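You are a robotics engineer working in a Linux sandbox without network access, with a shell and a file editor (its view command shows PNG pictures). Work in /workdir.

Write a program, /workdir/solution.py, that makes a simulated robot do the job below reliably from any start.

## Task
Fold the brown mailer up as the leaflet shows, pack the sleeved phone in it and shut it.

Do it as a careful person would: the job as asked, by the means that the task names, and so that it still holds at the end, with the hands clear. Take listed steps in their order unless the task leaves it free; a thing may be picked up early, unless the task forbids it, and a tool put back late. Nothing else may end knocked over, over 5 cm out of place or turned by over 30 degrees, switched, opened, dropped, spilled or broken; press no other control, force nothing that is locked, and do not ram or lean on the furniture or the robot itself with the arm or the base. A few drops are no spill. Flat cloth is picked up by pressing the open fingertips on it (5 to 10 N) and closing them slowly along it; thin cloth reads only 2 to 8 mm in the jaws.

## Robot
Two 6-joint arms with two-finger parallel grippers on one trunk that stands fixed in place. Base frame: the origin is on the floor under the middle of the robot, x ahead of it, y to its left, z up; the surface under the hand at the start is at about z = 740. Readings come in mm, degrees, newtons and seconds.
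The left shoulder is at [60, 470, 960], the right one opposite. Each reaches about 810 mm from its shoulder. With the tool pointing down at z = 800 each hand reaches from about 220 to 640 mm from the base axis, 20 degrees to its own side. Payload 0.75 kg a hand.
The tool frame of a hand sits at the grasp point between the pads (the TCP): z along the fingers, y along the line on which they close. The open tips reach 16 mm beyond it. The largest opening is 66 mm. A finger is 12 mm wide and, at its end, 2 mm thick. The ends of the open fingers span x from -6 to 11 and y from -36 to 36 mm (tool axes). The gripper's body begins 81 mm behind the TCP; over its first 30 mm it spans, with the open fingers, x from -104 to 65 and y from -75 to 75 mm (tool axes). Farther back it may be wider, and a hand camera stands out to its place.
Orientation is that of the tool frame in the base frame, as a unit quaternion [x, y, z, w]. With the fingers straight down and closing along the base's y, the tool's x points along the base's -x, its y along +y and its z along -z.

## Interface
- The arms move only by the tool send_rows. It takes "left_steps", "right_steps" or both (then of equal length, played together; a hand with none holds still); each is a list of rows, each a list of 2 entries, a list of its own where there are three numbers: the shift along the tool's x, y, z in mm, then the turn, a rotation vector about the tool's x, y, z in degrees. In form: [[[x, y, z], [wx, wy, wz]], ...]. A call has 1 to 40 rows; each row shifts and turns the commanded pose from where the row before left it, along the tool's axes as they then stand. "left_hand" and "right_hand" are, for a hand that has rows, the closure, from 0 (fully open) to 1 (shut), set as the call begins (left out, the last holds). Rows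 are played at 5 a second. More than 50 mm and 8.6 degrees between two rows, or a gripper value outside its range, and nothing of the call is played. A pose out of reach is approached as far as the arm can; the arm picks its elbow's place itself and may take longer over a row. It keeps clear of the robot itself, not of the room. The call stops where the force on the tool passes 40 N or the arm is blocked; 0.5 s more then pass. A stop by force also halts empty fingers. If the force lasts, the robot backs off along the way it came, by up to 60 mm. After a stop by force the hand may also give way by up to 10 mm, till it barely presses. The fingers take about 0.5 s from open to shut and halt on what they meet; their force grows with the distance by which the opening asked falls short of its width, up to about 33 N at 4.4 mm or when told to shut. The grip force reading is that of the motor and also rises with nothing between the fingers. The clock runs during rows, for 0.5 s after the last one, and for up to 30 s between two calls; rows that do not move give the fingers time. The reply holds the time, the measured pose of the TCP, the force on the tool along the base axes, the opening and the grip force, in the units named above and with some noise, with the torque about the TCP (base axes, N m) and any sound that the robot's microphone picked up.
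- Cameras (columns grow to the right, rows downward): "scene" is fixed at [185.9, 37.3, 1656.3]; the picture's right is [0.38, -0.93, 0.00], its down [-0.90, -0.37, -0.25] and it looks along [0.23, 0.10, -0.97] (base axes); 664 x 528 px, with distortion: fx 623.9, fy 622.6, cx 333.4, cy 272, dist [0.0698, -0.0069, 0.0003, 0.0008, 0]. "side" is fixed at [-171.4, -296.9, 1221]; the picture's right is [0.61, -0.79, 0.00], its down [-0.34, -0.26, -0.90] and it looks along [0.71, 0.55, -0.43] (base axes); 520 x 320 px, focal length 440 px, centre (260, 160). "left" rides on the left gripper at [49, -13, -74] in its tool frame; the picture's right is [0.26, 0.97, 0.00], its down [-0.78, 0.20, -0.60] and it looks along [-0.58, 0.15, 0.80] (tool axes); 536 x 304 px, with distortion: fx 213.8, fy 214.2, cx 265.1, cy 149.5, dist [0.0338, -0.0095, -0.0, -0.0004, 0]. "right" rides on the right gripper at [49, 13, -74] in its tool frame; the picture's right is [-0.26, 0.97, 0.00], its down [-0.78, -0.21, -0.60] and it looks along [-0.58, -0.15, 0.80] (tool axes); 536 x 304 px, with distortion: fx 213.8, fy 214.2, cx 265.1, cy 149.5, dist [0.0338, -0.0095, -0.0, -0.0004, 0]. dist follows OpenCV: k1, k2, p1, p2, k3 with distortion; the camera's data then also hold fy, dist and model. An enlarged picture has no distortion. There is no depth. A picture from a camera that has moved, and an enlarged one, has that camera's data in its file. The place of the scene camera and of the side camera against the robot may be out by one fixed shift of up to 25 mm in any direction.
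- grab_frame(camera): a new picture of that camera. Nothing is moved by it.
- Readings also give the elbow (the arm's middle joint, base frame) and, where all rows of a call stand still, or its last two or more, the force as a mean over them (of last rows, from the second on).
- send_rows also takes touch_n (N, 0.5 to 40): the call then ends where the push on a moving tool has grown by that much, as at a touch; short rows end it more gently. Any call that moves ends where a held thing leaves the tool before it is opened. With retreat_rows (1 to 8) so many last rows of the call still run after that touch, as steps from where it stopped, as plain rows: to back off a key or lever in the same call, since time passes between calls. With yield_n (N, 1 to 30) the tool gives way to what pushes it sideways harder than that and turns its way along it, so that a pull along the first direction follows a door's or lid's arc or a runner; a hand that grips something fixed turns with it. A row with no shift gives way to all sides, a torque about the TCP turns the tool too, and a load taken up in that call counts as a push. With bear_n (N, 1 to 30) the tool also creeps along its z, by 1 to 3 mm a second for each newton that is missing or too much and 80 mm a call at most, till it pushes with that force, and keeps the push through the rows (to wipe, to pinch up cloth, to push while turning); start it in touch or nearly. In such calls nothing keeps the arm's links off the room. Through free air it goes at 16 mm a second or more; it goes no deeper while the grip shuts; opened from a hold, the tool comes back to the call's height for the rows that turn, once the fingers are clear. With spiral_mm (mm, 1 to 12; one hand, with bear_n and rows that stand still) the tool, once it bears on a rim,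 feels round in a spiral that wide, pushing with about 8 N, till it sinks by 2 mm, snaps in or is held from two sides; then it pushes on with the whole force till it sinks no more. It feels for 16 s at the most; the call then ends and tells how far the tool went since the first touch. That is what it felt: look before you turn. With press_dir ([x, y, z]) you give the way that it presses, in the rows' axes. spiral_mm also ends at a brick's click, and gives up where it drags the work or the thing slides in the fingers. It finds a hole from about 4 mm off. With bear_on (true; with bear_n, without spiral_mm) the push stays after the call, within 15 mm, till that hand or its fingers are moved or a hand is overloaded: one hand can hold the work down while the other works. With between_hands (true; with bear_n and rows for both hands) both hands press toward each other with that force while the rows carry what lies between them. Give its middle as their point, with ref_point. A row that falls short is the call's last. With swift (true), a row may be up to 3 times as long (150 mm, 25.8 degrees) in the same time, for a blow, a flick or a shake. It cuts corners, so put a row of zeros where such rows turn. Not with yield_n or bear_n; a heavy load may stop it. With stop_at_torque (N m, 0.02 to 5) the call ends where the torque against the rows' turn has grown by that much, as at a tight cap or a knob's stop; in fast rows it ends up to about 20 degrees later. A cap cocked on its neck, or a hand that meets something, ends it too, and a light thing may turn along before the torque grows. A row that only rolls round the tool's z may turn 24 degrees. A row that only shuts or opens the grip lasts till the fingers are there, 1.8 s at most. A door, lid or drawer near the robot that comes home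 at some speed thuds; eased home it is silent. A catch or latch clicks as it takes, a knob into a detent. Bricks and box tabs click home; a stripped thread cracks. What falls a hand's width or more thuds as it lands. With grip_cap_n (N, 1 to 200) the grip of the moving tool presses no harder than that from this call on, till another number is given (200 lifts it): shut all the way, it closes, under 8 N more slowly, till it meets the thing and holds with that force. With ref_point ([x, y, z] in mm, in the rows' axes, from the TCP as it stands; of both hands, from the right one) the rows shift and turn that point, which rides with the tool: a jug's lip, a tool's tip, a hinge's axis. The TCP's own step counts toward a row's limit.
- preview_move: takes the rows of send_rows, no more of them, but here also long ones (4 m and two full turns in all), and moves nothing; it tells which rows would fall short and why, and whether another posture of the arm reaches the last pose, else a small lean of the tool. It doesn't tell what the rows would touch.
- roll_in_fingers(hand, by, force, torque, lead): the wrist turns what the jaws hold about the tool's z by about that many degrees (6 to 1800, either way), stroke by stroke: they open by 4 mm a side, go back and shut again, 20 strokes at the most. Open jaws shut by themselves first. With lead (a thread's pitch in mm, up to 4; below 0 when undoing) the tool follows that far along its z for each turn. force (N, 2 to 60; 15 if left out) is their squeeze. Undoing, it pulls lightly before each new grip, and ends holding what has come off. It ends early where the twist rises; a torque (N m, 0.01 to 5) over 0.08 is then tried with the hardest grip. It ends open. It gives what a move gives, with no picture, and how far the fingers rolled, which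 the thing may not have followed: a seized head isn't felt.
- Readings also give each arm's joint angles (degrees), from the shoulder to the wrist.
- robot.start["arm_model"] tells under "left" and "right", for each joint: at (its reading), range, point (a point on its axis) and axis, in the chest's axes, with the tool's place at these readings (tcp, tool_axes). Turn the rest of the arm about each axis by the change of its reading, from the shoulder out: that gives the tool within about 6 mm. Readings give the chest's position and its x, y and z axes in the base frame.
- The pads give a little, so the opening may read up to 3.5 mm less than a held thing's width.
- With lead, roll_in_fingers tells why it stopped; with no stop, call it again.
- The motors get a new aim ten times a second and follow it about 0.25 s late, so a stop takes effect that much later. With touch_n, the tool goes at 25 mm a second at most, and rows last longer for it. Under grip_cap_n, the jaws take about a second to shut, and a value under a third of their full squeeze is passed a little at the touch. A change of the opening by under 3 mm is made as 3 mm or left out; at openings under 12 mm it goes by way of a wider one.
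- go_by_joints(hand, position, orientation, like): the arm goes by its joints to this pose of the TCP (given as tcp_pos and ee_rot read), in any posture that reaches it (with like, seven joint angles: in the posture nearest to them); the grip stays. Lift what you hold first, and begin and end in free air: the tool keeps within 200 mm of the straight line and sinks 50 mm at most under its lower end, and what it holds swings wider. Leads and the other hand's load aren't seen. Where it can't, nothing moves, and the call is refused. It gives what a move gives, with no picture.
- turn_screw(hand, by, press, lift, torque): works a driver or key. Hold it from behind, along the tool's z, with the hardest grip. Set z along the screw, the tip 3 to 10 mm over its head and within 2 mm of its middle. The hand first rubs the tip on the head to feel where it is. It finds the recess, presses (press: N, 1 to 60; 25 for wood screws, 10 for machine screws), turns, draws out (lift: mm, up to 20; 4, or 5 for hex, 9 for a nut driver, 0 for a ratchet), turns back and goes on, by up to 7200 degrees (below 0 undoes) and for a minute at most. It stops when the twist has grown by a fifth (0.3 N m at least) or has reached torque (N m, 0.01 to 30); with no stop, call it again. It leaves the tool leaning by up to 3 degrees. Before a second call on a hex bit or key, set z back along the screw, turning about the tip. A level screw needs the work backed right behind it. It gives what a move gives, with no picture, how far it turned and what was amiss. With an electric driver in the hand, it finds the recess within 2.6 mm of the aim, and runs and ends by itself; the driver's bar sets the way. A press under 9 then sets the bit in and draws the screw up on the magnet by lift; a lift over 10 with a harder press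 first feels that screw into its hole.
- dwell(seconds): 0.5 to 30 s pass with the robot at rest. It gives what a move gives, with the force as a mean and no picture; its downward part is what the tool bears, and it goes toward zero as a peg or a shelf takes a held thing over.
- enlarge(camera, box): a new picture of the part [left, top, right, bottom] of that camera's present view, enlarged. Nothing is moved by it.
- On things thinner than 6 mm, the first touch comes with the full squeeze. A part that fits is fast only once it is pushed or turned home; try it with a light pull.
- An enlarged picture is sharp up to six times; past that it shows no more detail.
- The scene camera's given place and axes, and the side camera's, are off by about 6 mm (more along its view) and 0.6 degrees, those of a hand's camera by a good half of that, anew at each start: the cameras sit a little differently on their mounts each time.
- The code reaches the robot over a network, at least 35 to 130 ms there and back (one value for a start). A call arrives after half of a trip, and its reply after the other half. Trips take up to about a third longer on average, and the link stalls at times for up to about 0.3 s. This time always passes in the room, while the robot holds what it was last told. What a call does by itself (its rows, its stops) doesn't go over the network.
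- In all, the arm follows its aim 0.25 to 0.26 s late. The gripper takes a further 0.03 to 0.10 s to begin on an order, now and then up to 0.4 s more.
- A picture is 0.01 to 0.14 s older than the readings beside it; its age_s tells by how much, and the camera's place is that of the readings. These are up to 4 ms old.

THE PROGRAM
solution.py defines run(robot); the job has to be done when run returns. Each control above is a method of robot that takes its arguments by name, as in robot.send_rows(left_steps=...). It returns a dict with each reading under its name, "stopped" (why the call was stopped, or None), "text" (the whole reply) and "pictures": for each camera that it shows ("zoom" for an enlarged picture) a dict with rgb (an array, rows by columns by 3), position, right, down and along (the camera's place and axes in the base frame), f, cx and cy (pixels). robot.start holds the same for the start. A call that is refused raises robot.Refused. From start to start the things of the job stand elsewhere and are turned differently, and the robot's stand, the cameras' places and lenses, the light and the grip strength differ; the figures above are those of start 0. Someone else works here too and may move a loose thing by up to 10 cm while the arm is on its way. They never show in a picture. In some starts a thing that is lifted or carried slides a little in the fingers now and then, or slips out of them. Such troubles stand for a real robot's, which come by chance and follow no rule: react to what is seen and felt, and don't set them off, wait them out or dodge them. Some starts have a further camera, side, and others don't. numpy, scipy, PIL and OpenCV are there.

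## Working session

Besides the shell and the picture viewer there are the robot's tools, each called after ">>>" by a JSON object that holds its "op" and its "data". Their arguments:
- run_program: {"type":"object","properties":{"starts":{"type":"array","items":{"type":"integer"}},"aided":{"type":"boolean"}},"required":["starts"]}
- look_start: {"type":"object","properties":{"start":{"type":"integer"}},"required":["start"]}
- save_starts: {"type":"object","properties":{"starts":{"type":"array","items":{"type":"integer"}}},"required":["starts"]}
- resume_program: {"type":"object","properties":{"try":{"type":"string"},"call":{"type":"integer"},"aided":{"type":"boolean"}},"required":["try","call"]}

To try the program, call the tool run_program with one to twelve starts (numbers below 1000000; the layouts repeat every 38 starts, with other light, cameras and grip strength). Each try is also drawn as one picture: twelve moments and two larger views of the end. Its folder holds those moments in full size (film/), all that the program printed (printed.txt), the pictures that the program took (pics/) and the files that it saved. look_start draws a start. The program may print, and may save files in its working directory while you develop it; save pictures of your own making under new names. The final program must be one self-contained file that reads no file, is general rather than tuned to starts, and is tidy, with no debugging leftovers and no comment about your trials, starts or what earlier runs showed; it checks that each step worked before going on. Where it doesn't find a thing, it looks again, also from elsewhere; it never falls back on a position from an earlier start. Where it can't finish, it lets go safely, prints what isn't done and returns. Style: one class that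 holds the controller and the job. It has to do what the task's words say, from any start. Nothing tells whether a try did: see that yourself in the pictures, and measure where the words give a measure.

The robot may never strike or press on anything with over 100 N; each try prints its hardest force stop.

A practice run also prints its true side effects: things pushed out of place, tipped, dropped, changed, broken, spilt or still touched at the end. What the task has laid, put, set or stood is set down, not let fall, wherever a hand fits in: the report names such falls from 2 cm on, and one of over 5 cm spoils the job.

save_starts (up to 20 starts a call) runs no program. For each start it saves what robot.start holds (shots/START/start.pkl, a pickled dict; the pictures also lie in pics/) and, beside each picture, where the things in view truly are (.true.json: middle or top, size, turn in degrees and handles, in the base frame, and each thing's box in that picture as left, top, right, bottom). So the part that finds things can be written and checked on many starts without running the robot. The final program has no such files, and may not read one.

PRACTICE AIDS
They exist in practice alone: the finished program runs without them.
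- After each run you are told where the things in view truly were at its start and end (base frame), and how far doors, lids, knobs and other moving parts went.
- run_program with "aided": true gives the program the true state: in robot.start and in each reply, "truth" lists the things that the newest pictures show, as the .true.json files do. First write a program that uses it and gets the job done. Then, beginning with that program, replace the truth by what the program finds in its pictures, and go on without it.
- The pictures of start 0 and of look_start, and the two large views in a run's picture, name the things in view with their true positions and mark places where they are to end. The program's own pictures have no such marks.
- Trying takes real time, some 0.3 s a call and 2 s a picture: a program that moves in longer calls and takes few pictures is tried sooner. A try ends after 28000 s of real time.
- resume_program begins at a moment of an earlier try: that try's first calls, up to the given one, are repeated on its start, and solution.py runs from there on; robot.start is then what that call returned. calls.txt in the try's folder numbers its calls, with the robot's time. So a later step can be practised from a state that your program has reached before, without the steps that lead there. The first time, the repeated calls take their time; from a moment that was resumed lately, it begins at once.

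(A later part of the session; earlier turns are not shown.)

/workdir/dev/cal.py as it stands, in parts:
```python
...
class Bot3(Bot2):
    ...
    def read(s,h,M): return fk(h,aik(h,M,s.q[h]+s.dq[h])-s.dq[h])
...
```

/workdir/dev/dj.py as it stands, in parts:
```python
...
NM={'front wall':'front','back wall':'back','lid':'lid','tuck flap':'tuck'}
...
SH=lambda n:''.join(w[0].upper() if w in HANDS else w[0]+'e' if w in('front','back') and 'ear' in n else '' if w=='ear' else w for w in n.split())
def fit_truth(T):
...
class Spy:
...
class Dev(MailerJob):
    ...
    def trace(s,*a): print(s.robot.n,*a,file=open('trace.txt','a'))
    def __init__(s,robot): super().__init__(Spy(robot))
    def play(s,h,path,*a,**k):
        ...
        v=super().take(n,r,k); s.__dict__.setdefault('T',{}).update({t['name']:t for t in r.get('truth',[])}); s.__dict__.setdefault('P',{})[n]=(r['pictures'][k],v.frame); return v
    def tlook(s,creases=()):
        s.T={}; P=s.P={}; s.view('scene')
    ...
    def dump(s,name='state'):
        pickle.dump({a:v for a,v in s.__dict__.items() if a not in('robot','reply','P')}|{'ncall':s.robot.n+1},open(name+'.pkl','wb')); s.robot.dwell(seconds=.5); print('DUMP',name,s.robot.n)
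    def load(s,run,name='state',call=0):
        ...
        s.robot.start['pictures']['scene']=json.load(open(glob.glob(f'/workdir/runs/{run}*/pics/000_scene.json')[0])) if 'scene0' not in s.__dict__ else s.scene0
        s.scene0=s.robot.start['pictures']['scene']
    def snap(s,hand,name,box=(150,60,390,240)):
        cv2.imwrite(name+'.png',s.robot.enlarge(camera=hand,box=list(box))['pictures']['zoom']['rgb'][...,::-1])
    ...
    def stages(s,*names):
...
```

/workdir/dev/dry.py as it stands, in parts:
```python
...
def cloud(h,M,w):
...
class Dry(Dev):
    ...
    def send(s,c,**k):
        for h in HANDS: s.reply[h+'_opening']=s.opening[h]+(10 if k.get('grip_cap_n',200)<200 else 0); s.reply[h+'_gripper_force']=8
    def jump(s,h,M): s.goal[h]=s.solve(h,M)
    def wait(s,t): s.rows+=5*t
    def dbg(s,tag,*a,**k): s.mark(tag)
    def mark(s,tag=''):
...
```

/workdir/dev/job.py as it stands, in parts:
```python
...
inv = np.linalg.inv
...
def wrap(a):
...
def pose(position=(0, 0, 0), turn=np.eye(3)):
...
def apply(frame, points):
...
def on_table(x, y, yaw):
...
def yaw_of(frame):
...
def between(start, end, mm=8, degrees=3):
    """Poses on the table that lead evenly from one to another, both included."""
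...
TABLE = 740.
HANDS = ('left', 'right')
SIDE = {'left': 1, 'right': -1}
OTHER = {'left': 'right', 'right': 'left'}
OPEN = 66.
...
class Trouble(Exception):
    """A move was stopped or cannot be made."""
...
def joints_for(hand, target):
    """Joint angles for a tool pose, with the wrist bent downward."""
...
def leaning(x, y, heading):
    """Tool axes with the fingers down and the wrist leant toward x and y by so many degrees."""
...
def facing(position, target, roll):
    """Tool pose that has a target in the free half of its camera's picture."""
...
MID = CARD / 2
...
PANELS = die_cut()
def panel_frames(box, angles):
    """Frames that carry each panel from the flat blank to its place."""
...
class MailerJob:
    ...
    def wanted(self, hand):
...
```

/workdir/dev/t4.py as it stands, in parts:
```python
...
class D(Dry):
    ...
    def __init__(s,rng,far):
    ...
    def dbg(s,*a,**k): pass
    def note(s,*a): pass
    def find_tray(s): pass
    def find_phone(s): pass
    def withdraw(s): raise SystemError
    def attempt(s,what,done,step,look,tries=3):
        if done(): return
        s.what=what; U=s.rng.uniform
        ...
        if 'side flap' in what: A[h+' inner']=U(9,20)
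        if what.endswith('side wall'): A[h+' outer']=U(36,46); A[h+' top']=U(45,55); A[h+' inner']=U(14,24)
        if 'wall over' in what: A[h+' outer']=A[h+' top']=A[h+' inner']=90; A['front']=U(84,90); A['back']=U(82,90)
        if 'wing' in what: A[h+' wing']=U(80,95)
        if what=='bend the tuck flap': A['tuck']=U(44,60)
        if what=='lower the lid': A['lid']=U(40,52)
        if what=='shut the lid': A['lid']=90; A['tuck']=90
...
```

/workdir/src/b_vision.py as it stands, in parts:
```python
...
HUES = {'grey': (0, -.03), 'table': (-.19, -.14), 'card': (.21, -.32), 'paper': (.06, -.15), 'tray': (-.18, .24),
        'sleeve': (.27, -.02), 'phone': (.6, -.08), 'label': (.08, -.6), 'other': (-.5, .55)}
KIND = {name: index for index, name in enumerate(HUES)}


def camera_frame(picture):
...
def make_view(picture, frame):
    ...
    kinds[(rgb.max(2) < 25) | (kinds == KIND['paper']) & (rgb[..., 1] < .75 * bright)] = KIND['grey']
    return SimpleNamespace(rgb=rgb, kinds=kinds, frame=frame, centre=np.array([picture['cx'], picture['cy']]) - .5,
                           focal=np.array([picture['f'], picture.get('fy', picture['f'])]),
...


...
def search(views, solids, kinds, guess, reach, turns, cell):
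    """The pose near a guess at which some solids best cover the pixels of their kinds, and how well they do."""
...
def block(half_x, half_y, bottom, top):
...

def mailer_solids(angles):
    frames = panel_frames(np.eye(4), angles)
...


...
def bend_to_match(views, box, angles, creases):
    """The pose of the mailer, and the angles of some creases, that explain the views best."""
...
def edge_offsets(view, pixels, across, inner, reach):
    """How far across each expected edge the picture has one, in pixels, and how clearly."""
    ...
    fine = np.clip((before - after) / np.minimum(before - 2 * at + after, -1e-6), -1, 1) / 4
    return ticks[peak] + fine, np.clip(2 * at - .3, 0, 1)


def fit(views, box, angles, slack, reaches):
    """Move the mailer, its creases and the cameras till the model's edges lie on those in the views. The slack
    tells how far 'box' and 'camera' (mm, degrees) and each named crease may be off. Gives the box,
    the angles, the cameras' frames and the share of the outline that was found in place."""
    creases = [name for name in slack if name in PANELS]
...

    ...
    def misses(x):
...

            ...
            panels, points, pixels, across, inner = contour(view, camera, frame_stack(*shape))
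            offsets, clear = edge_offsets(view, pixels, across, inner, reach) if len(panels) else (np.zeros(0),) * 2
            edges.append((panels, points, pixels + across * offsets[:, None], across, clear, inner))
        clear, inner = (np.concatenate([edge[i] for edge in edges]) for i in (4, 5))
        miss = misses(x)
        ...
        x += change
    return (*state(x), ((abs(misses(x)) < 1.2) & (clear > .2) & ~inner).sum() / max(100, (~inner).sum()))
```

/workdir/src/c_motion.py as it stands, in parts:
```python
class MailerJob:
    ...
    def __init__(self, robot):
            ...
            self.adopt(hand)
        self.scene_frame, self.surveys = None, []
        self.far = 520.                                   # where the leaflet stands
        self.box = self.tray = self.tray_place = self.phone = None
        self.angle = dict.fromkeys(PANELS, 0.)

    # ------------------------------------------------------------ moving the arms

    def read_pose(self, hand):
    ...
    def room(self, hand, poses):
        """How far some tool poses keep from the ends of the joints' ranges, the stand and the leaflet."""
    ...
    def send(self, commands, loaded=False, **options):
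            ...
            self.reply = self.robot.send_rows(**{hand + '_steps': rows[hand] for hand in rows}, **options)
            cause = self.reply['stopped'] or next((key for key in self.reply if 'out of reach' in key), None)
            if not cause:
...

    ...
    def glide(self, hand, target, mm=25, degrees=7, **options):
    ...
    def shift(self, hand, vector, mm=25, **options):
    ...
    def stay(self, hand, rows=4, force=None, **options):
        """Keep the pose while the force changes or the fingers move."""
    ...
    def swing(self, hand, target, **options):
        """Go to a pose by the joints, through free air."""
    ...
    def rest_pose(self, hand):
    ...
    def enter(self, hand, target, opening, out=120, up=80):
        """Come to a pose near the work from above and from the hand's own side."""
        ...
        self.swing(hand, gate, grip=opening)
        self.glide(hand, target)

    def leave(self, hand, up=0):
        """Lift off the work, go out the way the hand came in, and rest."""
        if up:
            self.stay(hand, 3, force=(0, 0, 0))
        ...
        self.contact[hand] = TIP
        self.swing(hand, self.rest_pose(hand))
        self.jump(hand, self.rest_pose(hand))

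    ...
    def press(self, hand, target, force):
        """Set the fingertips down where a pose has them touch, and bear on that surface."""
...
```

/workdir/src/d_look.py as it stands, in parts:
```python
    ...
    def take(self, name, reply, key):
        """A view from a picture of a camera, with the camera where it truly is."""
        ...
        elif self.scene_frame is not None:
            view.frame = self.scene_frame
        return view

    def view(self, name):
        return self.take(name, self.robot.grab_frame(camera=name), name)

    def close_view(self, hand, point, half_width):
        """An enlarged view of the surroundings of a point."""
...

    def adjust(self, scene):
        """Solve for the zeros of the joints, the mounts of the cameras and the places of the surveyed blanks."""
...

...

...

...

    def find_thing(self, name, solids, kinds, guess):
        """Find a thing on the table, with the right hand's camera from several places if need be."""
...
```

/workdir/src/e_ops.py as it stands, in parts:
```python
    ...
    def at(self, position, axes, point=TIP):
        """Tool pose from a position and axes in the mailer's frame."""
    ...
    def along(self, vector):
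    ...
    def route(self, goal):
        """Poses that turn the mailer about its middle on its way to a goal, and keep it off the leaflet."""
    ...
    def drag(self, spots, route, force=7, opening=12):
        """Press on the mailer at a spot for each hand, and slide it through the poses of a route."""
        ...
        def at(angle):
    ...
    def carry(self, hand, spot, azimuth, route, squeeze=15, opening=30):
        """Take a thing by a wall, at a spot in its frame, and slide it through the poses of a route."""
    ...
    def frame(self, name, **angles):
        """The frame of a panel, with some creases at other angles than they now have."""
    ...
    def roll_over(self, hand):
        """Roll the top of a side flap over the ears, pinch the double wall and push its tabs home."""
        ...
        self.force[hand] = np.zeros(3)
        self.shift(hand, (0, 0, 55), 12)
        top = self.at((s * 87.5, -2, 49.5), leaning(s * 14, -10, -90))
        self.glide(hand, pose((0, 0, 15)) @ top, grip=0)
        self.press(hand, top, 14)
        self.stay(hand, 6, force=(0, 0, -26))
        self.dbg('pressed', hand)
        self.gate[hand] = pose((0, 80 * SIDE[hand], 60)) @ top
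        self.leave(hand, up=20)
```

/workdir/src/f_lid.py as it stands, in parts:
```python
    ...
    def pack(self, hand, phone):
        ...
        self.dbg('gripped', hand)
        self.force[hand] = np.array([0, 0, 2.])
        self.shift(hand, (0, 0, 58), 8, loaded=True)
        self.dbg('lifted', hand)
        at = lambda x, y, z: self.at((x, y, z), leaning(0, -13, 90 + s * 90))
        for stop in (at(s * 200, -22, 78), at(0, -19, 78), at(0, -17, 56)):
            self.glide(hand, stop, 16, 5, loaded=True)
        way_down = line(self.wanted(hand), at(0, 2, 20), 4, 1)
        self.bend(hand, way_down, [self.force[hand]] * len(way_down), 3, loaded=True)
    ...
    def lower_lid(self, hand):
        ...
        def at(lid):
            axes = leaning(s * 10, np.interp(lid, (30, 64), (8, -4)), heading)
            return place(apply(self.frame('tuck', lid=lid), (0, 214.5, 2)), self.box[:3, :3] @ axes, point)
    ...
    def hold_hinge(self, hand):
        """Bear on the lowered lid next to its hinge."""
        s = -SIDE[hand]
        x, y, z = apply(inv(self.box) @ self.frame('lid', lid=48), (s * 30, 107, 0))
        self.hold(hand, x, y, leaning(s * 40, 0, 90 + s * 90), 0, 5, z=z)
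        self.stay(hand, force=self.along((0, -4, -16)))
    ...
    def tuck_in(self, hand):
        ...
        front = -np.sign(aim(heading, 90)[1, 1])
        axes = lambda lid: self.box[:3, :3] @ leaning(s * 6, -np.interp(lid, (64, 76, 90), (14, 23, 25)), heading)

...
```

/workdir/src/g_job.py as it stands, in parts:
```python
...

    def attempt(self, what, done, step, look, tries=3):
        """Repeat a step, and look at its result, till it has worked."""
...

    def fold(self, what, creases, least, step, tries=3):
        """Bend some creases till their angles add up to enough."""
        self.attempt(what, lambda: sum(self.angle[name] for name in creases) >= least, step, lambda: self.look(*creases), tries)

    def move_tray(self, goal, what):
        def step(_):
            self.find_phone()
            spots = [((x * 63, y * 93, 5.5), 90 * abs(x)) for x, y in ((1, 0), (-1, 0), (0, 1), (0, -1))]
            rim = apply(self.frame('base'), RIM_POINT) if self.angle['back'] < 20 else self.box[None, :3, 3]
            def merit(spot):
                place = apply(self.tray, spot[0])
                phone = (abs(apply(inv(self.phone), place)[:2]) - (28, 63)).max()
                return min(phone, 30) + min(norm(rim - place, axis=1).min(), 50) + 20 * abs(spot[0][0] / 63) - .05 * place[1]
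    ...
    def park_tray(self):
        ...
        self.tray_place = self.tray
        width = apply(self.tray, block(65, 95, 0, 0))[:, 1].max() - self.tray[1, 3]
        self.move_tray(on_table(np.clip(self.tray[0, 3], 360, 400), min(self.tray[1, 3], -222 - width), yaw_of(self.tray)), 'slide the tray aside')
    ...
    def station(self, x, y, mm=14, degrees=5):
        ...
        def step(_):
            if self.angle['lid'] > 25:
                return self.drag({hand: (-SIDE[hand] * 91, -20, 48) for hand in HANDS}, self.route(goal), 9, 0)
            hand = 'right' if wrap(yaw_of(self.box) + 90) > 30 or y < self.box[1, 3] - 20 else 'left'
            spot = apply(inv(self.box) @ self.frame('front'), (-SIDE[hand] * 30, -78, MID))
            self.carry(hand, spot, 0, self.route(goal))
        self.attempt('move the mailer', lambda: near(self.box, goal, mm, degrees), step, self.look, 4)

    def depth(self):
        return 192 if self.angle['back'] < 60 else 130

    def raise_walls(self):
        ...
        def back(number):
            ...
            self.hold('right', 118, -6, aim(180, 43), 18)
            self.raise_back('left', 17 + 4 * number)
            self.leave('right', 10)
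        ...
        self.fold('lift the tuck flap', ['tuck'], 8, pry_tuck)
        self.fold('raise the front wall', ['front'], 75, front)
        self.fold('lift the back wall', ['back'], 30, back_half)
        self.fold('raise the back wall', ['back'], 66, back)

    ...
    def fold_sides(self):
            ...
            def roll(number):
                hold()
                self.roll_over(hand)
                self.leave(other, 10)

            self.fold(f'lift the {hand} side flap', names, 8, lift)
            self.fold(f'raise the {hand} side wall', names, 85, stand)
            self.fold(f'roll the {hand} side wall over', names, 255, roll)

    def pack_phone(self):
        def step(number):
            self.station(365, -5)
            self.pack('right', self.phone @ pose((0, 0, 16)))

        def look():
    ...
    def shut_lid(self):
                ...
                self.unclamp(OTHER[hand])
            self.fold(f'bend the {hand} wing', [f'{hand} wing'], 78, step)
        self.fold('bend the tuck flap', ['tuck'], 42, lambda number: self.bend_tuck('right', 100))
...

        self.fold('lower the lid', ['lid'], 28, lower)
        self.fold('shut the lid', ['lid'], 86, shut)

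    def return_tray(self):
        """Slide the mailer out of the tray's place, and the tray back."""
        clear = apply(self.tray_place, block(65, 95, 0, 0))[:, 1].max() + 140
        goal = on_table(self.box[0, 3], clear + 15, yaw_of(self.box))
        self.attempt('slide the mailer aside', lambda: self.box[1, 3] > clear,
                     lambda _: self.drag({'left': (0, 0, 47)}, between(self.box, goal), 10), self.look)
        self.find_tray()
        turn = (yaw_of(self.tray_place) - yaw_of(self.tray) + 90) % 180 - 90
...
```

View /tmp/o.png

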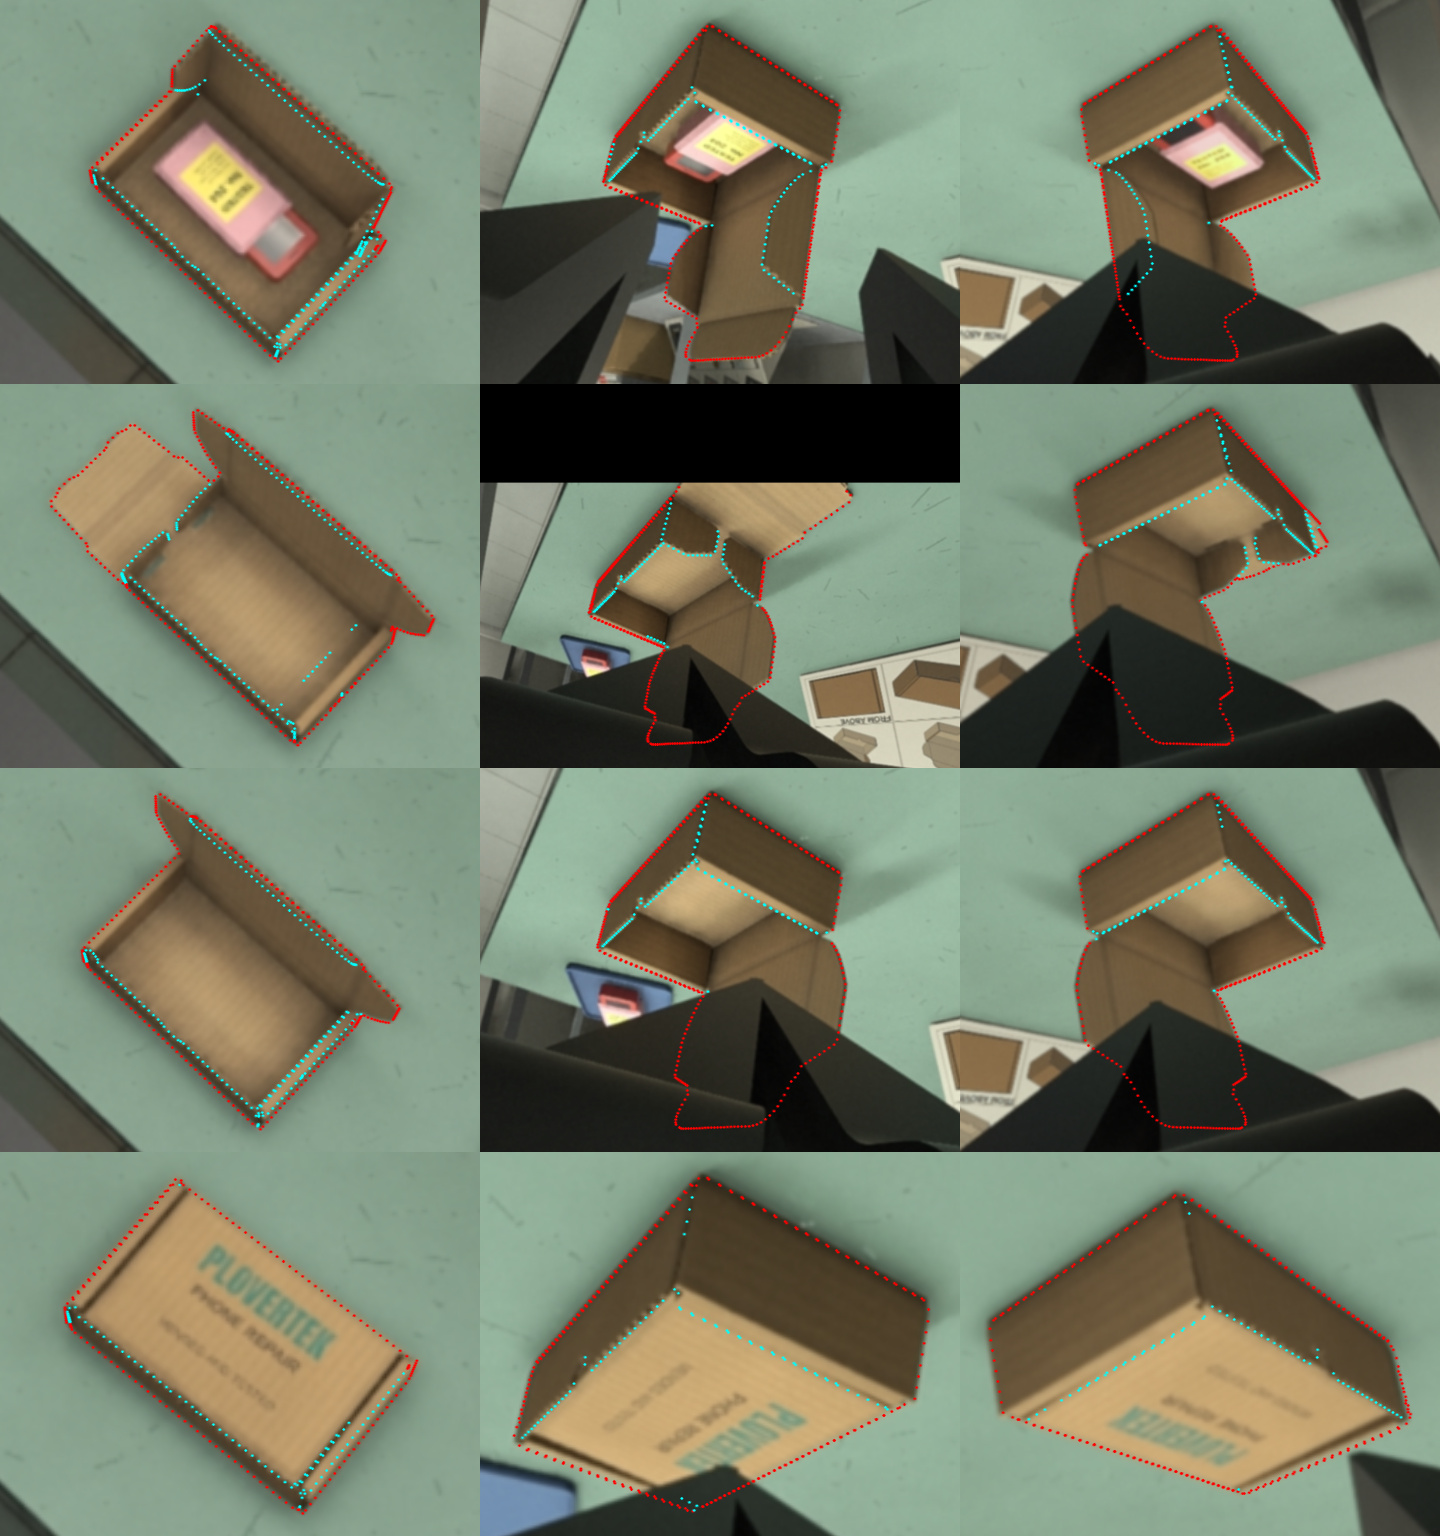

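```bash
cd /workdir; python3 - <<'E'
def sub(p,*pairs):
    t=open(p).read()
    for a,b in pairs:
        assert a in t,(p,a)
        t=t.replace(a,b)
    open(p,'w').write(t)
p='src/d_look.py'; t=open(p).read()
a=t.index("    def find_thing(self")
t=t[:a]+'''    def find_thing(self, name, solids, kinds):
        """Find a thing on the table: from above, else with the right hand's camera from several places."""
        for y in (None, -330, -200, -60):
            view = self.view('scene') if y is None else self.view_down((380, y), 260)
            found, quality = search([view], solids, kinds, on_table(380, -150, 0), 360, np.arange(0, 180, 6), 6)
            self.note(name, found[:2, 3], yaw_of(found), quality)
            if quality > .3:
                return search([view], solids, kinds, found, 14, np.arange(-6, 7, 1.5), 2)[0]
        raise Trouble(f'the {name} was not found')

    def view_down(self, spot, height):
        """A view from the right hand, held over a spot on the table."""
        x, y = spot
        self.swing('right', facing(np.array([x - 35, y, TABLE + height]), (x, y, TABLE), 180), grip=OPEN)
        self.stay('right', 2)
        view = self.view('right')
        self.leave('right')
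        return view

    def find_tray(self):
        self.tray = self.find_thing('tray', [TRAY], ('tray',) + PHONE_KINDS)

    def find_phone(self):
        self.phone = self.find_thing('phone', [PHONE], PHONE_KINDS)

    def measure_phone(self):
        """Find the phone, then measure its place from close by."""
        self.find_phone()
        view = self.view_down(self.phone[:2, 3], 170)
        self.phone = search([view], [PHONE], PHONE_KINDS, self.phone, 60, np.arange(-20, 21, 4), 3)[0]
        self.phone = search([view], [PHONE], PHONE_KINDS, self.phone, 5, np.arange(-4, 5), 1)[0]

    def look(self, *creases):
        """Find the mailer's place and the angles of its creases anew; the named ones may have turned far."""
        free = [hand for hand in HANDS if self.gate[hand] is None]
        for camera, reach, turn in [('scene', 132, 40), ('scene', 320, 180)] + [(hand, 320, 180) for hand in free]:
            first = self.view(camera)
            box, _ = search([first], mailer_solids(self.angle), ('card',), self.box, reach, np.arange(-turn, turn + 1, 4), 4)
            views = [first] + [self.close_view(hand, apply(box, (0, 40, 50)), 230) for hand in free]
            box, angles = bend_to_match(views, box, self.angle, creases)
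            frames = panel_frames(box, angles)
            slack = {name: 10 if name in creases else .5 if frames[name][2, 2] > .998 else 3 for name in PANELS if name not in self.fixed}
            box, angles, _, share = fit(views, box, angles, {**slack, 'box': (8, 4), 'camera': (1, .25)}, (8, 5, 3, 2, 2))
            self.share = share
            if share > .6:
                self.box, self.angle = box, angles
                return
        raise Trouble('the mailer was not found')

    def check_still(self):
        """Make sure that nothing has been moved since the last look from above."""
        before, now = self.overview, self.view('scene')
        things = np.isin(before.kinds, [KIND[name] for name in ('card', 'tray') + PHONE_KINDS])
        bare = np.isin(now.kinds, (KIND['table'], KIND['tray'])) & (now.kinds != before.kinds) & (now.rgb[..., 1] > .6 * now.bright)
        count = cv2.erode(np.uint8(things & bare), np.ones((4, 4), np.uint8)).sum()
        self.still = count
        if count > 80:
            raise Trouble('something was moved meanwhile')
'''
open(p,'w').write(t)
sub(p,("""            view.frame = self.scene_frame
        return view
""","""            view.frame = self.scene_frame
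        return view
"""),("""        return self.take(name, self.robot.grab_frame(camera=name), name)
""","""        view = self.take(name, self.robot.grab_frame(camera=name), name)
        if name == 'scene':
            self.overview = view
        return view
"""))
sub('src/b_vision.py',("return SimpleNamespace(rgb=rgb, kinds=kinds, frame=frame, centre","return SimpleNamespace(rgb=rgb, kinds=kinds, bright=bright, frame=frame, centre"),
("KIND = {name: index for index, name in enumerate(HUES)}\n","KIND = {name: index for index, name in enumerate(HUES)}\nPHONE_KINDS = ('sleeve', 'phone', 'label')\n"),
("def mailer_solids(angles):","TRAY = block(65, 95, 0, 11)\nPHONE = block(28, 63, 4, 28)\n\n\ndef mailer_solids(angles):"),
("""    return ticks[peak] + fine, np.clip(2 * at - .3, 0, 1)""","""    open_to_view = np.isin(kinds[:, [0, -1]], (KIND['card'], KIND['table'])).all(1)
    return ticks[peak] + fine, np.clip(2 * at - .3, 0, 1), open_to_view"""),
("""            offsets, clear = edge_offsets(view, pixels, across, inner, reach) if len(panels) else (np.zeros(0),) * 2
            edges.append((panels, points, pixels + across * offsets[:, None], across, clear, inner))
        clear, inner = (np.concatenate([edge[i] for edge in edges]) for i in (4, 5))""","""            offsets, clear, shown = edge_offsets(view, pixels, across, inner, reach) if len(panels) else (inner,) * 3
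            edges.append((panels, points, pixels + across * offsets[:, None], across, clear, inner, shown & ~inner))
        clear, inner, outline = (np.concatenate([edge[i] for edge in edges]) for i in (4, 5, 6))"""),
("((abs(misses(x)) < 1.2) & (clear > .2) & ~inner).sum() / max(100, (~inner).sum()))","((abs(misses(x)) < 1.2) & (clear > .2) & outline).sum() / max(120, outline.sum()))"),
("share of the outline that was found in place","share of the unhidden outline that was found in place"))
sub('src/c_motion.py',("        self.scene_frame, self.surveys = None, []\n","        self.scene_frame, self.overview, self.surveys = None, None, []\n"),
("        self.angle = dict.fromkeys(PANELS, 0.)\n","        self.angle = dict.fromkeys(PANELS, 0.)\n        self.fixed = {'base'}                             # panels that can turn no more\n        self.clicks = 0\n"),
("            cause = self.reply['stopped']","            self.clicks += str(self.reply.get('heard')).count('click')\n            cause = self.reply['stopped']"),
("""        self.glide(hand, target)

    def leave""","""        self.glide(hand, target)
        if self.gate[OTHER[hand]] is None:
            self.check_still()

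    def leave"""),
("        self.swing(hand, self.rest_pose(hand))\n","        self.swing(hand, self.rest_pose(hand), grip=OPEN)\n"))
sub('src/e_ops.py',("""        self.shift(hand, (0, 0, 55), 12)
        top = self.at((s * 87.5, -2, 49.5), leaning(s * 14, -10, -90))
        self.glide(hand, pose((0, 0, 15)) @ top, grip=0)
        self.press(hand, top, 14)
        self.stay(hand, 6, force=(0, 0, -26))
        self.dbg('pressed', hand)
        self.gate[hand] = pose((0, 80 * SIDE[hand], 60)) @ top
        self.leave(hand, up=20)
""","""        self.shift(hand, (0, 0, 55), 12)

    def seat_tabs(self, hand):
        \"\"\"Press along the top of a double wall till both of its tabs have clicked.\"\"\"
        s = -SIDE[hand]
        for y in (-2, 16, -26):
            top = self.at((s * 87.5, y, 49.5), leaning(s * 14, -10 - .3 * max(y, 0), -90))
            self.glide(hand, pose((0, 0, 15)) @ top, grip=0)
            self.press(hand, top, 14)
            self.stay(hand, 6, force=(0, 0, -26))
            self.dbg('pressed', hand)
            self.stay(hand, 3, force=(0, 0, 0))
            self.shift(hand, (0, 0, 18), 12)
            if self.clicks >= 2:
                break
        self.gate[hand] = pose((0, 80 * SIDE[hand], 60)) @ top
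        self.leave(hand)
"""))
sub('src/f_lid.py',("""        self.force[hand] = np.array([0, 0, 2.])
        self.shift(hand, (0, 0, 58), 8, loaded=True)
""","""        if not 49 < self.reply[hand + '_opening'] < 62:
            raise Trouble('the fingers missed the phone')
        self.force[hand] = np.array([0, 0, 2.])
        self.shift(hand, (0, 0, 28), 8, loaded=True)
"""),("""        for stop in (at(s * 200, -22, 78), at(0, -19, 78), at(0, -17, 56)):
            self.glide(hand, stop, 16, 5, loaded=True)
""","""        for stop in (at(s * 190, -22, 44), at(s * 190, -22, 77), at(0, -19, 77), at(0, -17, 56)):
            self.glide(hand, stop, 16, 5, loaded=True)
            if self.reply[hand + '_opening'] < 45:
                raise Trouble('the phone slipped out of the fingers')
"""))
sub('src/g_job.py',("apply(self.tray, block(65, 95, 0, 0))","apply(self.tray, TRAY)"),("apply(self.tray_place, block(65, 95, 0, 0))","apply(self.tray_place, TRAY)"),
("""    def attempt(self, what, done, step, look, tries=3):""","""    def attempt(self, what, done, step, look, tries=4):"""),
("""    def fold(self, what, creases, least, step, tries=3):
        \"\"\"Bend some creases till their angles add up to enough.\"\"\"
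        self.attempt(what, lambda: sum(self.angle[name] for name in creases) >= least, step, lambda: self.look(*creases), tries)
""","""    def fold(self, what, creases, least, step, dragged=()):
        \"\"\"Bend some creases till their angles add up to enough; others may be dragged along.\"\"\"
        self.attempt(what, lambda: sum(self.angle[name] for name in creases) >= least, step, lambda: self.look(*creases, *dragged))
"""),
("""            if self.angle['lid'] > 25:
                return self.drag({hand: (-SIDE[hand] * 91, -20, 48) for hand in HANDS}, self.route(goal), 9, 0)
            hand = 'right' if wrap(yaw_of(self.box) + 90) > 30 or y < self.box[1, 3] - 20 else 'left'
            spot = apply(inv(self.box) @ self.frame('front'), (-SIDE[hand] * 30, -78, MID))
            self.carry(hand, spot, 0, self.route(goal))
""","""            hand = 'right' if wrap(yaw_of(self.box) + 90) > 30 or y < self.box[1, 3] - 20 else 'left'
            if self.angle['lid'] > 25:
                self.drag({hand: (-SIDE[hand] * 91, -20, 48) for hand in HANDS}, self.route(goal), 9, 0)
            else:
                self.carry(hand, apply(inv(self.box) @ self.frame('front'), (-SIDE[hand] * 30, -78, MID)), 0, self.route(goal))
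            self.box = goal
"""),
("['front'], 75, front)","['front'], 78, front, ['left front ear', 'right front ear'])"),
("['back'], 66, back)","['back'], 83, back, ['left back ear', 'right back ear'])"),
("17 + 4 * number","17 + 3 * number"),
("""                self.roll_over(hand)
                self.leave(other, 10)
""","""                if self.angle[names[0]] < 80:
                    self.clicks = 0
                    self.roll_over(hand)
                else:
                    self.enter(hand, self.at((s * 87.5, 0, 70), leaning(s * 14, -10, -90)), 0)
                self.seat_tabs(hand)
                self.leave(other, 10)
"""),
("""            self.fold(f'roll the {hand} side wall over', names, 255, roll)
""","""            self.attempt(f'latch the {hand} side wall', lambda: self.angle[names[0]] >= 80 and self.clicks >= 2, roll, lambda: self.look(*names))
            self.angle.update(dict.fromkeys(names + [f'{hand} front ear', f'{hand} back ear'], 90))
            self.fixed.update(names + [f'{hand} front ear', f'{hand} back ear'])
"""),
("""            self.station(365, -5)
            self.pack(""","""            self.station(365, -5)
            self.measure_phone()
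            self.pack("""),
("[f'{hand} wing'], 78, step)","[f'{hand} wing'], 65, step)"),
("['lid'], 28, lower)","['lid'], 28, lower)"),("['lid'], 86, shut)","['lid'], 86, shut, ['tuck'])"),
("""        self.attempt('slide the mailer aside', lambda: self.box[1, 3] > clear,
                     lambda _: self.drag({'left': (0, 0, 47)}, between(self.box, goal), 10), self.look)
""","""
        def step(_):
            self.drag({'left': (0, 0, 47)}, between(self.box, goal), 10)
            self.box = goal

        self.attempt('slide the mailer aside', lambda: self.box[1, 3] > clear, step, self.look)
"""))
p='dev/dj.py'; t=open(p).read()
a=t.index("    def tlook"); b=t.index("    def adjust")
t=t[:a]+'''    def look(s,*creases):
        s.T={}; P=s.P={}; old=(s.box,dict(s.angle)); s.nlook=getattr(s,'nlook',0)+1
        try: super().look(*creases)
        finally:
            a={NM[k[13:]]:t['now'] for k,t in s.T.items() if k[13:] in NM}; b=fit_truth(s.T)
            if b is not None: b=getattr(s,'gauge',np.eye(4))@b
            pickle.dump(dict(pics=P,old=old,creases=creases,box=s.box if b is None else b,angle={**s.angle,**a},fresh=list(a),T=s.T),open(f'look{s.nlook:02}.pk','wb'))
            print(f'LOOK{s.nlook} {s.share:.2f}',s.box[:2,3].round(),round(yaw_of(s.box),1),'' if b is None else f'e{apply(inv(b),s.box[:3,3])[:2]} {wrap(yaw_of(s.box)-yaw_of(b)):.1f}',
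              ' '.join(f"{SH(k)} {v:.0f}"+(f'/{a[k]:.0f}' if k in a else '') for k,v in s.angle.items() if k in creases or abs(v-old[1][k])>3 or abs(v-a.get(k,v))>5))
    def check_still(s):
        try: super().check_still()
        finally:
            if s.still>10: print('still',s.still)
    def measure_phone(s):
        s.T={}; super().measure_phone(); t=s.T.get('sleeved phone')
        print('PHONE',s.phone[:2,3],round(yaw_of(s.phone)%180),t and (apply(s.gauge,t['centre'])[:2],t['yaw']%180))
'''+t[b:]
t=t.replace("if a not in('robot','reply','P')}","if a not in('robot','reply','P','overview')}")
t=t.replace("        s.scene0=s.robot.start['pictures']['scene']\n","        s.scene0=s.robot.start['pictures']['scene']; s.view('scene')\n")
t=t.replace("def __init__(s,robot): super().__init__(Spy(robot))","def __init__(s,robot): super().__init__(Spy(robot)); s.robot.n=0")
open(p,'w').write(t)
sub('dev/dry.py',("    def wait(s,t):","    def check_still(s): pass\n    def look(s,*a): pass\n    def wait(s,t):"))
sub('dev/t4.py',("    def find_phone(s): pass\n","    def find_phone(s): pass\n    def measure_phone(s): s.view_down(s.phone[:2,3],170)\n    def view(s,n): pass\n"),("if 'wall over' in what:","if 'latch' in what:"),("if what.endswith('side wall'):","if what.endswith('side wall') and 'raise' in what:"),
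("        if what=='lower the lid': A['lid']=U(40,52)","        if what=='lower the lid': A['lid']=U(34,48)"))
sub('dev/dry.py',("(10 if k.get('grip_cap_n',200)<200 else 0)","(10 if k.get('grip_cap_n',200)<200 else 0) if getattr(s,'what','')!='pack the phone' else 55"))
E
cd dev; python3 t4.py 4 | tail -14; python3 - <<'E'
from dry import *
j=Dry(on_table(365,0,-90))
for roll in (0,180):
  for x,y,h in((380,-330,260),(380,-200,260),(380,-60,260),(400,-340,170),(360,-300,170),(460,-80,170),(330,-420,170),(500,-300,170)):
    M=facing(np.array([x-35,y,740+h]),(x,y,740),roll); print(roll,x,y,h,round(j.room('right',[M])),joints_for('right',M).round() if j.room('right',[M])>-90 else '')
print(joints_for('right',j.rest_pose('right')))
E
```

```text
latch the right side wall        body 0 l:lid | tab 60 l: | slab 40 r: | -x -408 l: | lee 10 r:j5 | hands 9 r: t 50
lift the left side flap          body 0 l:Lwing | tab 51 l: | slab 64 l: | -x -404 l: | lee 21 l:j2 | hands 99 l: t 37
raise the left side wall         body 0 l:Lwing | tab 33 l: | slab 48 l: | -x -405 l: | lee 10 l:j6 | hands 46 l: t 63
latch the left side wall         body 0 r:lid | tab 60 r: | slab 40 l: | -x -409 l: | lee 6 l:j6 | hands 9 l: t 50
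pack the phone                   body 0 r:tuck | tab 98 r: | slab 72 r: | -x -503 r: | lee 20 r:j2 | hands 99 r: t 11
bend the left wing               body 16 r:tuck | tab 106 l: | slab 102 l: | -x -543 l: | lee 5 l:j6 | hands 62 l: t 45
bend the right wing              body 16 l:tuck | tab 106 r: | slab 120 r: | -x -538 r: | lee 5 r:j6 | hands 62 r: t 45
bend the tuck flap               body 27 r:tuck | tab 114 r: | slab 122 r: | -x -525 r: | lee 24 r:j3 | hands 99 r: t 26
lower the lid                    body 14 r:tuck | tab 167 r: | slab 115 r: | -x -523 r: | lee 17 r:j2 | hands 99 r: t 4
shut the lid                     body 0 l:lid | tab 84 l: | slab 36 r: | -x -499 l: | lee 23 l:j5 | hands 1 r: t 43
slide the mailer aside           body 30 l: | tab 128 l: | slab 122 l: | -x -468 l: | lee 23 l:j2 | hands 99 l: t 16
slide the tray back              body 30 r: | tab 95 r: | slab 88 r: | -x -523 r: | lee 8 r:j6 | hands 99 r: t 14
2 pack the phone: the fingers missed the phone @step/pack [[724, 365, -5, -90], [620, 365, -5, -90]]
3 lower the lid: the right hand cannot reach so far @lower/lower_lid/enter [[724, 361, -5, -90], [560, 366, -8, -90], [620, 365, -3, -90]]
0 380 -330 260 36 [23.  0. 99.  4. 90. 23.]
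0 380 -200 260 33 [40. 13. 82.  7. 93. 39.]
0 380 -60 260 20 [ 51.  37.  44.   8. 106.  53.]
0 400 -340 170 56 [ 21.   5. 110.   2.  70.  20.]
0 360 -300 170 57 [ 30.   2. 115.   3.  69.  29.]
0 460 -80 170 26 [45. 45. 47.  4. 93. 45.]
0 330 -420 170 49 [ 11. -11. 129.   1.  68.  10.]
0 500 -300 170 34 [21. 24. 82.  2. 79. 21.]
180 380 -330 260 39 [  37.  -22.  125.  -18.   57. -136.]
180 380 -200 260 52 [  55.   -4.  108.  -23.   63. -117.]
180 380 -60 260 52 [  65.   19.   77.  -24.   74. -110.]
180 400 -340 170 23 [  34.  -14.  138.  -30.   34. -125.]
180 360 -300 170 29 [  48.  -14.  139.  -35.   40. -109.]
180 460 -80 170 45 [  57.   26.   85.  -30.   56. -109.]
180 330 -420 170 24 [  22.  -36.  154.  -18.   35. -146.]
180 500 -300 170 24 [  30.    5.  117.  -26.   35. -132.]
[ 15.  -39.9 153.9  49.1  47.1 -80.9]
```

```bash
cd /workdir; sed -i 's/(x, y, TABLE), 180), grip=OPEN)/(x, y, TABLE), 0), grip=OPEN)/' src/d_look.py; sed -i 's/leaning(s \* 10, np.interp(lid, (30, 64), (8, -4)), heading)/leaning(s * 16, np.interp(lid, (30, 64), (0, -6)), heading)/' src/f_lid.py; cd dev; cat > t5.py <<'E'
from dry import *
class D(Dry):
    quiet=False; every=1
    def commands(s,h,path,forces=None):
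        r=super().commands(h,path,forces)
        if h=='right' and s.gate['left'] is not None:
            a=np.vstack(cloud('left',s.wanted('left'),0)[:2]); b=np.vstack(cloud('right',s.wanted('right'),s.opening['right'])[:2]); d,i=cKDTree(a).query(b); k=d.argmin()
            print('   ',round(d[k]),apply(inv(s.wanted('left')),a[i[k]]),apply(inv(s.wanted('right')),b[k]),apply(inv(s.box),apply(s.wanted('right'),TIP)))
        return r
j=D(on_table(366,-8,-90),{k:90 for k in PANELS}); j.angle.update(lid=0,tuck=60)
j.lower_lid('right'); j.mark('low'); j.angle['lid']=48; j.hold_hinge('left'); j.tuck_in('right'); j.mark()
E
python3 t5.py
```

```text
bend       fing 0 r:tuck | body 30 r: | tab 219 r: | slab 147 r: | -x -494 r: | lee 29 r:j2 | hands 99 r: | t 8
bend       fing 0 r:tuck | body 30 r: | tab 207 r: | slab 180 r: | -x -462 r: | lee 34 r:j2 | hands 99 r: | t 9
bend       fing 0 r:tuck | body 30 r: | tab 192 r: | slab 154 r: | -x -437 r: | lee 36 r:j2 | hands 99 r: | t 10
bend       fing 7 r:tuck | body 25 r:tuck | tab 174 r: | slab 128 r: | -x -417 r: | lee 38 r:j2 | hands 99 r: | t 11
bend       fing 19 r:tuck | body 10 r:tuck | tab 153 r: | slab 102 r: | -x -401 r: | lee 33 r:j5 | hands 99 r: | t 12
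low        fing 0 r:tuck | body 15 r:tuck | tab 160 r: | slab 111 r: | -x -494 r: | lee 24 r:j3 | hands 99 r: | t 28
backed     fing 0 l:lid | body 13 l:lid | tab 84 l: | slab 151 l: | -x -490 l: | lee 25 l:j5 | hands 99 l: | t 36
    66 [-104.  -23.  -89.] [-13.3 -36.2 -16. ] [ 60.3 -29.2 178.9]
    24 [-104.   -23.   -98.2] [-20. -45. -36.] [  0.3 -29.2 148.9]
    12 [-104.   -23.  -125.7] [-35. -75. -81.] [  0.3 -29.2 123.9]
    9 [-104.   -23.  -125.7] [-35. -75. -81.] [  0.3 -29.  117.4]
bend       fing 10 r:tuck | body 30 r: | tab 191 r: | slab 121 r: | -x -394 r: | lee 30 r:j3 | hands 9 r: | t 41
    11 [-104.   -23.   -98.2] [-25. -75. -81.] [  0.3 -33.3 101. ]
bend       fing 0 r:tuck | body 30 r: | tab 174 r: | slab 105 r: | -x -387 r: | lee 36 r:j2 | hands 8 r: | t 42
    10 [-104.  -23.  -89.] [-15. -75. -81.] [  0.3 -32.3  90.8]
bend       fing 0 r:lid | body 30 r: | tab 164 r: | slab 98 r: | -x -383 r: | lee 35 r:j2 | hands 10 r: | t 43
    7 [-93. -23. -89.] [-25. -75. -81.] [  0.3 -29.7  81.8]
bend       fing 0 r:lid | body 30 r: | tab 155 r: | slab 94 r: | -x -386 r: | lee 34 r:j2 | hands 7 r: | t 44
    5 [-82. -23. -89.] [-35. -75. -81.] [  0.3 -27.3  76.7]
bend       fing 0 r:lid | body 30 r: | tab 150 r: | slab 92 r: | -x -388 r: | lee 33 r:j2 | hands 5 r: | t 44
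    8 [-82. -23. -89.] [-35. -75. -81.] [  0.3 -27.4  69.7]
bend       fing 0 r:lid | body 30 r: | tab 140 r: | slab 85 r: | -x -390 r: | lee 33 r:j2 | hands 3 r: | t 45
    20 [ -35.  -75. -109.] [-82. -23. -89.] [  0.4 -29.8  60.7]
bend       fing 0 r:lid | body 30 r: | tab 123 r: | slab 70 r: | -x -380 r: | lee 33 r:j2 | hands 15 r: | t 45
    28 [-35.  -75.  -99.7] [-82. -23. -89.] [  0.4 -32.6  54.7]
bend       fing 0 r:lid | body 26 r:tuck | tab 112 r: | slab 60 r: | -x -369 r: | lee 33 r:j2 | hands 24 r: | t 46
    34 [-35. -75. -81.] [-30. -51. -64.] [ -0.4 -45.6  60.3]
bend       fing 0 r:lid | body 29 r:tuck | tab 115 r: | slab 50 r: | -x -364 r: | lee 33 r:j2 | hands 30 r: | t 47
    34 [-35. -75. -81.] [-35.  -65.6 -81. ] [ -0.4 -47.6  48.4]
bend       fing 0 r:tuck | body 30 r: | tab 104 r: | slab 42 r: | -x -351 r: | lee 33 r:j5 | hands 34 r: | t 48
    31 [-35. -75. -81.] [-35.  -65.6 -81. ] [ -0.4 -48.1  36.4]
bend       fing 0 r:tuck | body 26 r:tuck | tab 90 r: | slab 34 r: | -x -347 r: | lee 31 r:j5 | hands 31 r: | t 49
    31 [-35. -75. -81.] [-35.  -65.6 -81. ] [ -0.4 -48.1  36.4]
pressed    fing 0 r:tuck | body 26 r:tuck | tab 90 r: | slab 34 r: | -x -345 r: | lee 31 r:j5 | hands 31 r: | t 50
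shut       fing 0 l:lid | body 13 l:lid | tab 84 l: | slab 122 l: | -x -490 l: | lee 24 l:j3 | hands 31 l: | t 65
           fing 0 r:tuck | body 26 r:tuck | tab 90 r: | slab 34 r: | -x -394 r: | lee 24 r:j3 | hands 99 r: | t 70
```

```bash
cd /workdir; sed -i 's/(s \* 30, 107, 0))/(s * 34, 107, 0))/; s/leaning(s \* 40, 0, 90 + s \* 90), 0, 5, z=z)/leaning(s * 47, 0, 90 + s * 90), 0, 5, z=z)/; s/leaning(s \* 6, -np.interp(lid, (64, 76, 90)/leaning(s * 10, -np.interp(lid, (64, 76, 90)/' src/f_lid.py; cd dev; python3 t5.py | grep -v '^   ' | tail -18; cd ..; cat > solution.py <<'E'
import sys; sys.path.insert(0,'/workdir/dev')
from dj import *
def run(robot):
    j=Dev(robot); j.quiet=2; j.tags=('backed',)
    j.stages('prepare','raise_walls','fold_ears','fold_sides','pack_phone','shut_lid','return_tray')
E
```

```text
bend       fing 0 r:tuck | body 30 r: | tab 192 r: | slab 154 r: | -x -437 r: | lee 36 r:j2 | hands 99 r: | t 10
bend       fing 7 r:tuck | body 25 r:tuck | tab 174 r: | slab 128 r: | -x -417 r: | lee 38 r:j2 | hands 99 r: | t 11
bend       fing 19 r:tuck | body 10 r:tuck | tab 153 r: | slab 102 r: | -x -401 r: | lee 33 r:j5 | hands 99 r: | t 12
low        fing 0 r:tuck | body 15 r:tuck | tab 160 r: | slab 111 r: | -x -494 r: | lee 24 r:j3 | hands 99 r: | t 28
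backed     fing 0 l:lid | body 17 l:lid | tab 72 l: | slab 150 l: | -x -490 l: | lee 25 l:j5 | hands 99 l: | t 36
bend       fing 9 r:tuck | body 30 r: | tab 187 r: | slab 119 r: | -x -393 r: | lee 30 r:j3 | hands 30 r: | t 41
bend       fing 0 r:tuck | body 30 r: | tab 170 r: | slab 104 r: | -x -387 r: | lee 38 r:j5 | hands 22 r: | t 42
bend       fing 0 r:lid | body 30 r: | tab 160 r: | slab 97 r: | -x -384 r: | lee 36 r:j5 | hands 17 r: | t 43
bend       fing 0 r:lid | body 30 r: | tab 151 r: | slab 92 r: | -x -386 r: | lee 35 r:j5 | hands 17 r: | t 44
bend       fing 0 r:lid | body 30 r: | tab 146 r: | slab 91 r: | -x -389 r: | lee 35 r:j5 | hands 17 r: | t 44
bend       fing 0 r:lid | body 30 r: | tab 138 r: | slab 84 r: | -x -390 r: | lee 33 r:j5 | hands 17 r: | t 45
bend       fing 0 r:lid | body 26 r:tuck | tab 121 r: | slab 69 r: | -x -380 r: | lee 29 r:j5 | hands 26 r: | t 45
bend       fing 0 r:lid | body 22 r:tuck | tab 110 r: | slab 59 r: | -x -370 r: | lee 27 r:j5 | hands 29 r: | t 46
bend       fing 0 r:tuck | body 25 r:tuck | tab 112 r: | slab 50 r: | -x -364 r: | lee 28 r:j5 | hands 34 r: | t 47
bend       fing 0 r:tuck | body 28 r:tuck | tab 101 r: | slab 41 r: | -x -351 r: | lee 27 r:j5 | hands 46 r: | t 48
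bend       fing 0 r:tuck | body 24 r:tuck | tab 88 r: | slab 34 r: | -x -347 r: | lee 25 r:j5 | hands 48 r: | t 49
pressed    fing 0 r:tuck | body 24 r:tuck | tab 88 r: | slab 34 r: | -x -346 r: | lee 25 r:j5 | hands 49 r: | t 50
shut       fing 0 l:lid | body 17 l:lid | tab 72 l: | slab 122 l: | -x -490 l: | lee 24 l:j3 | hands 49 l: | t 65
```

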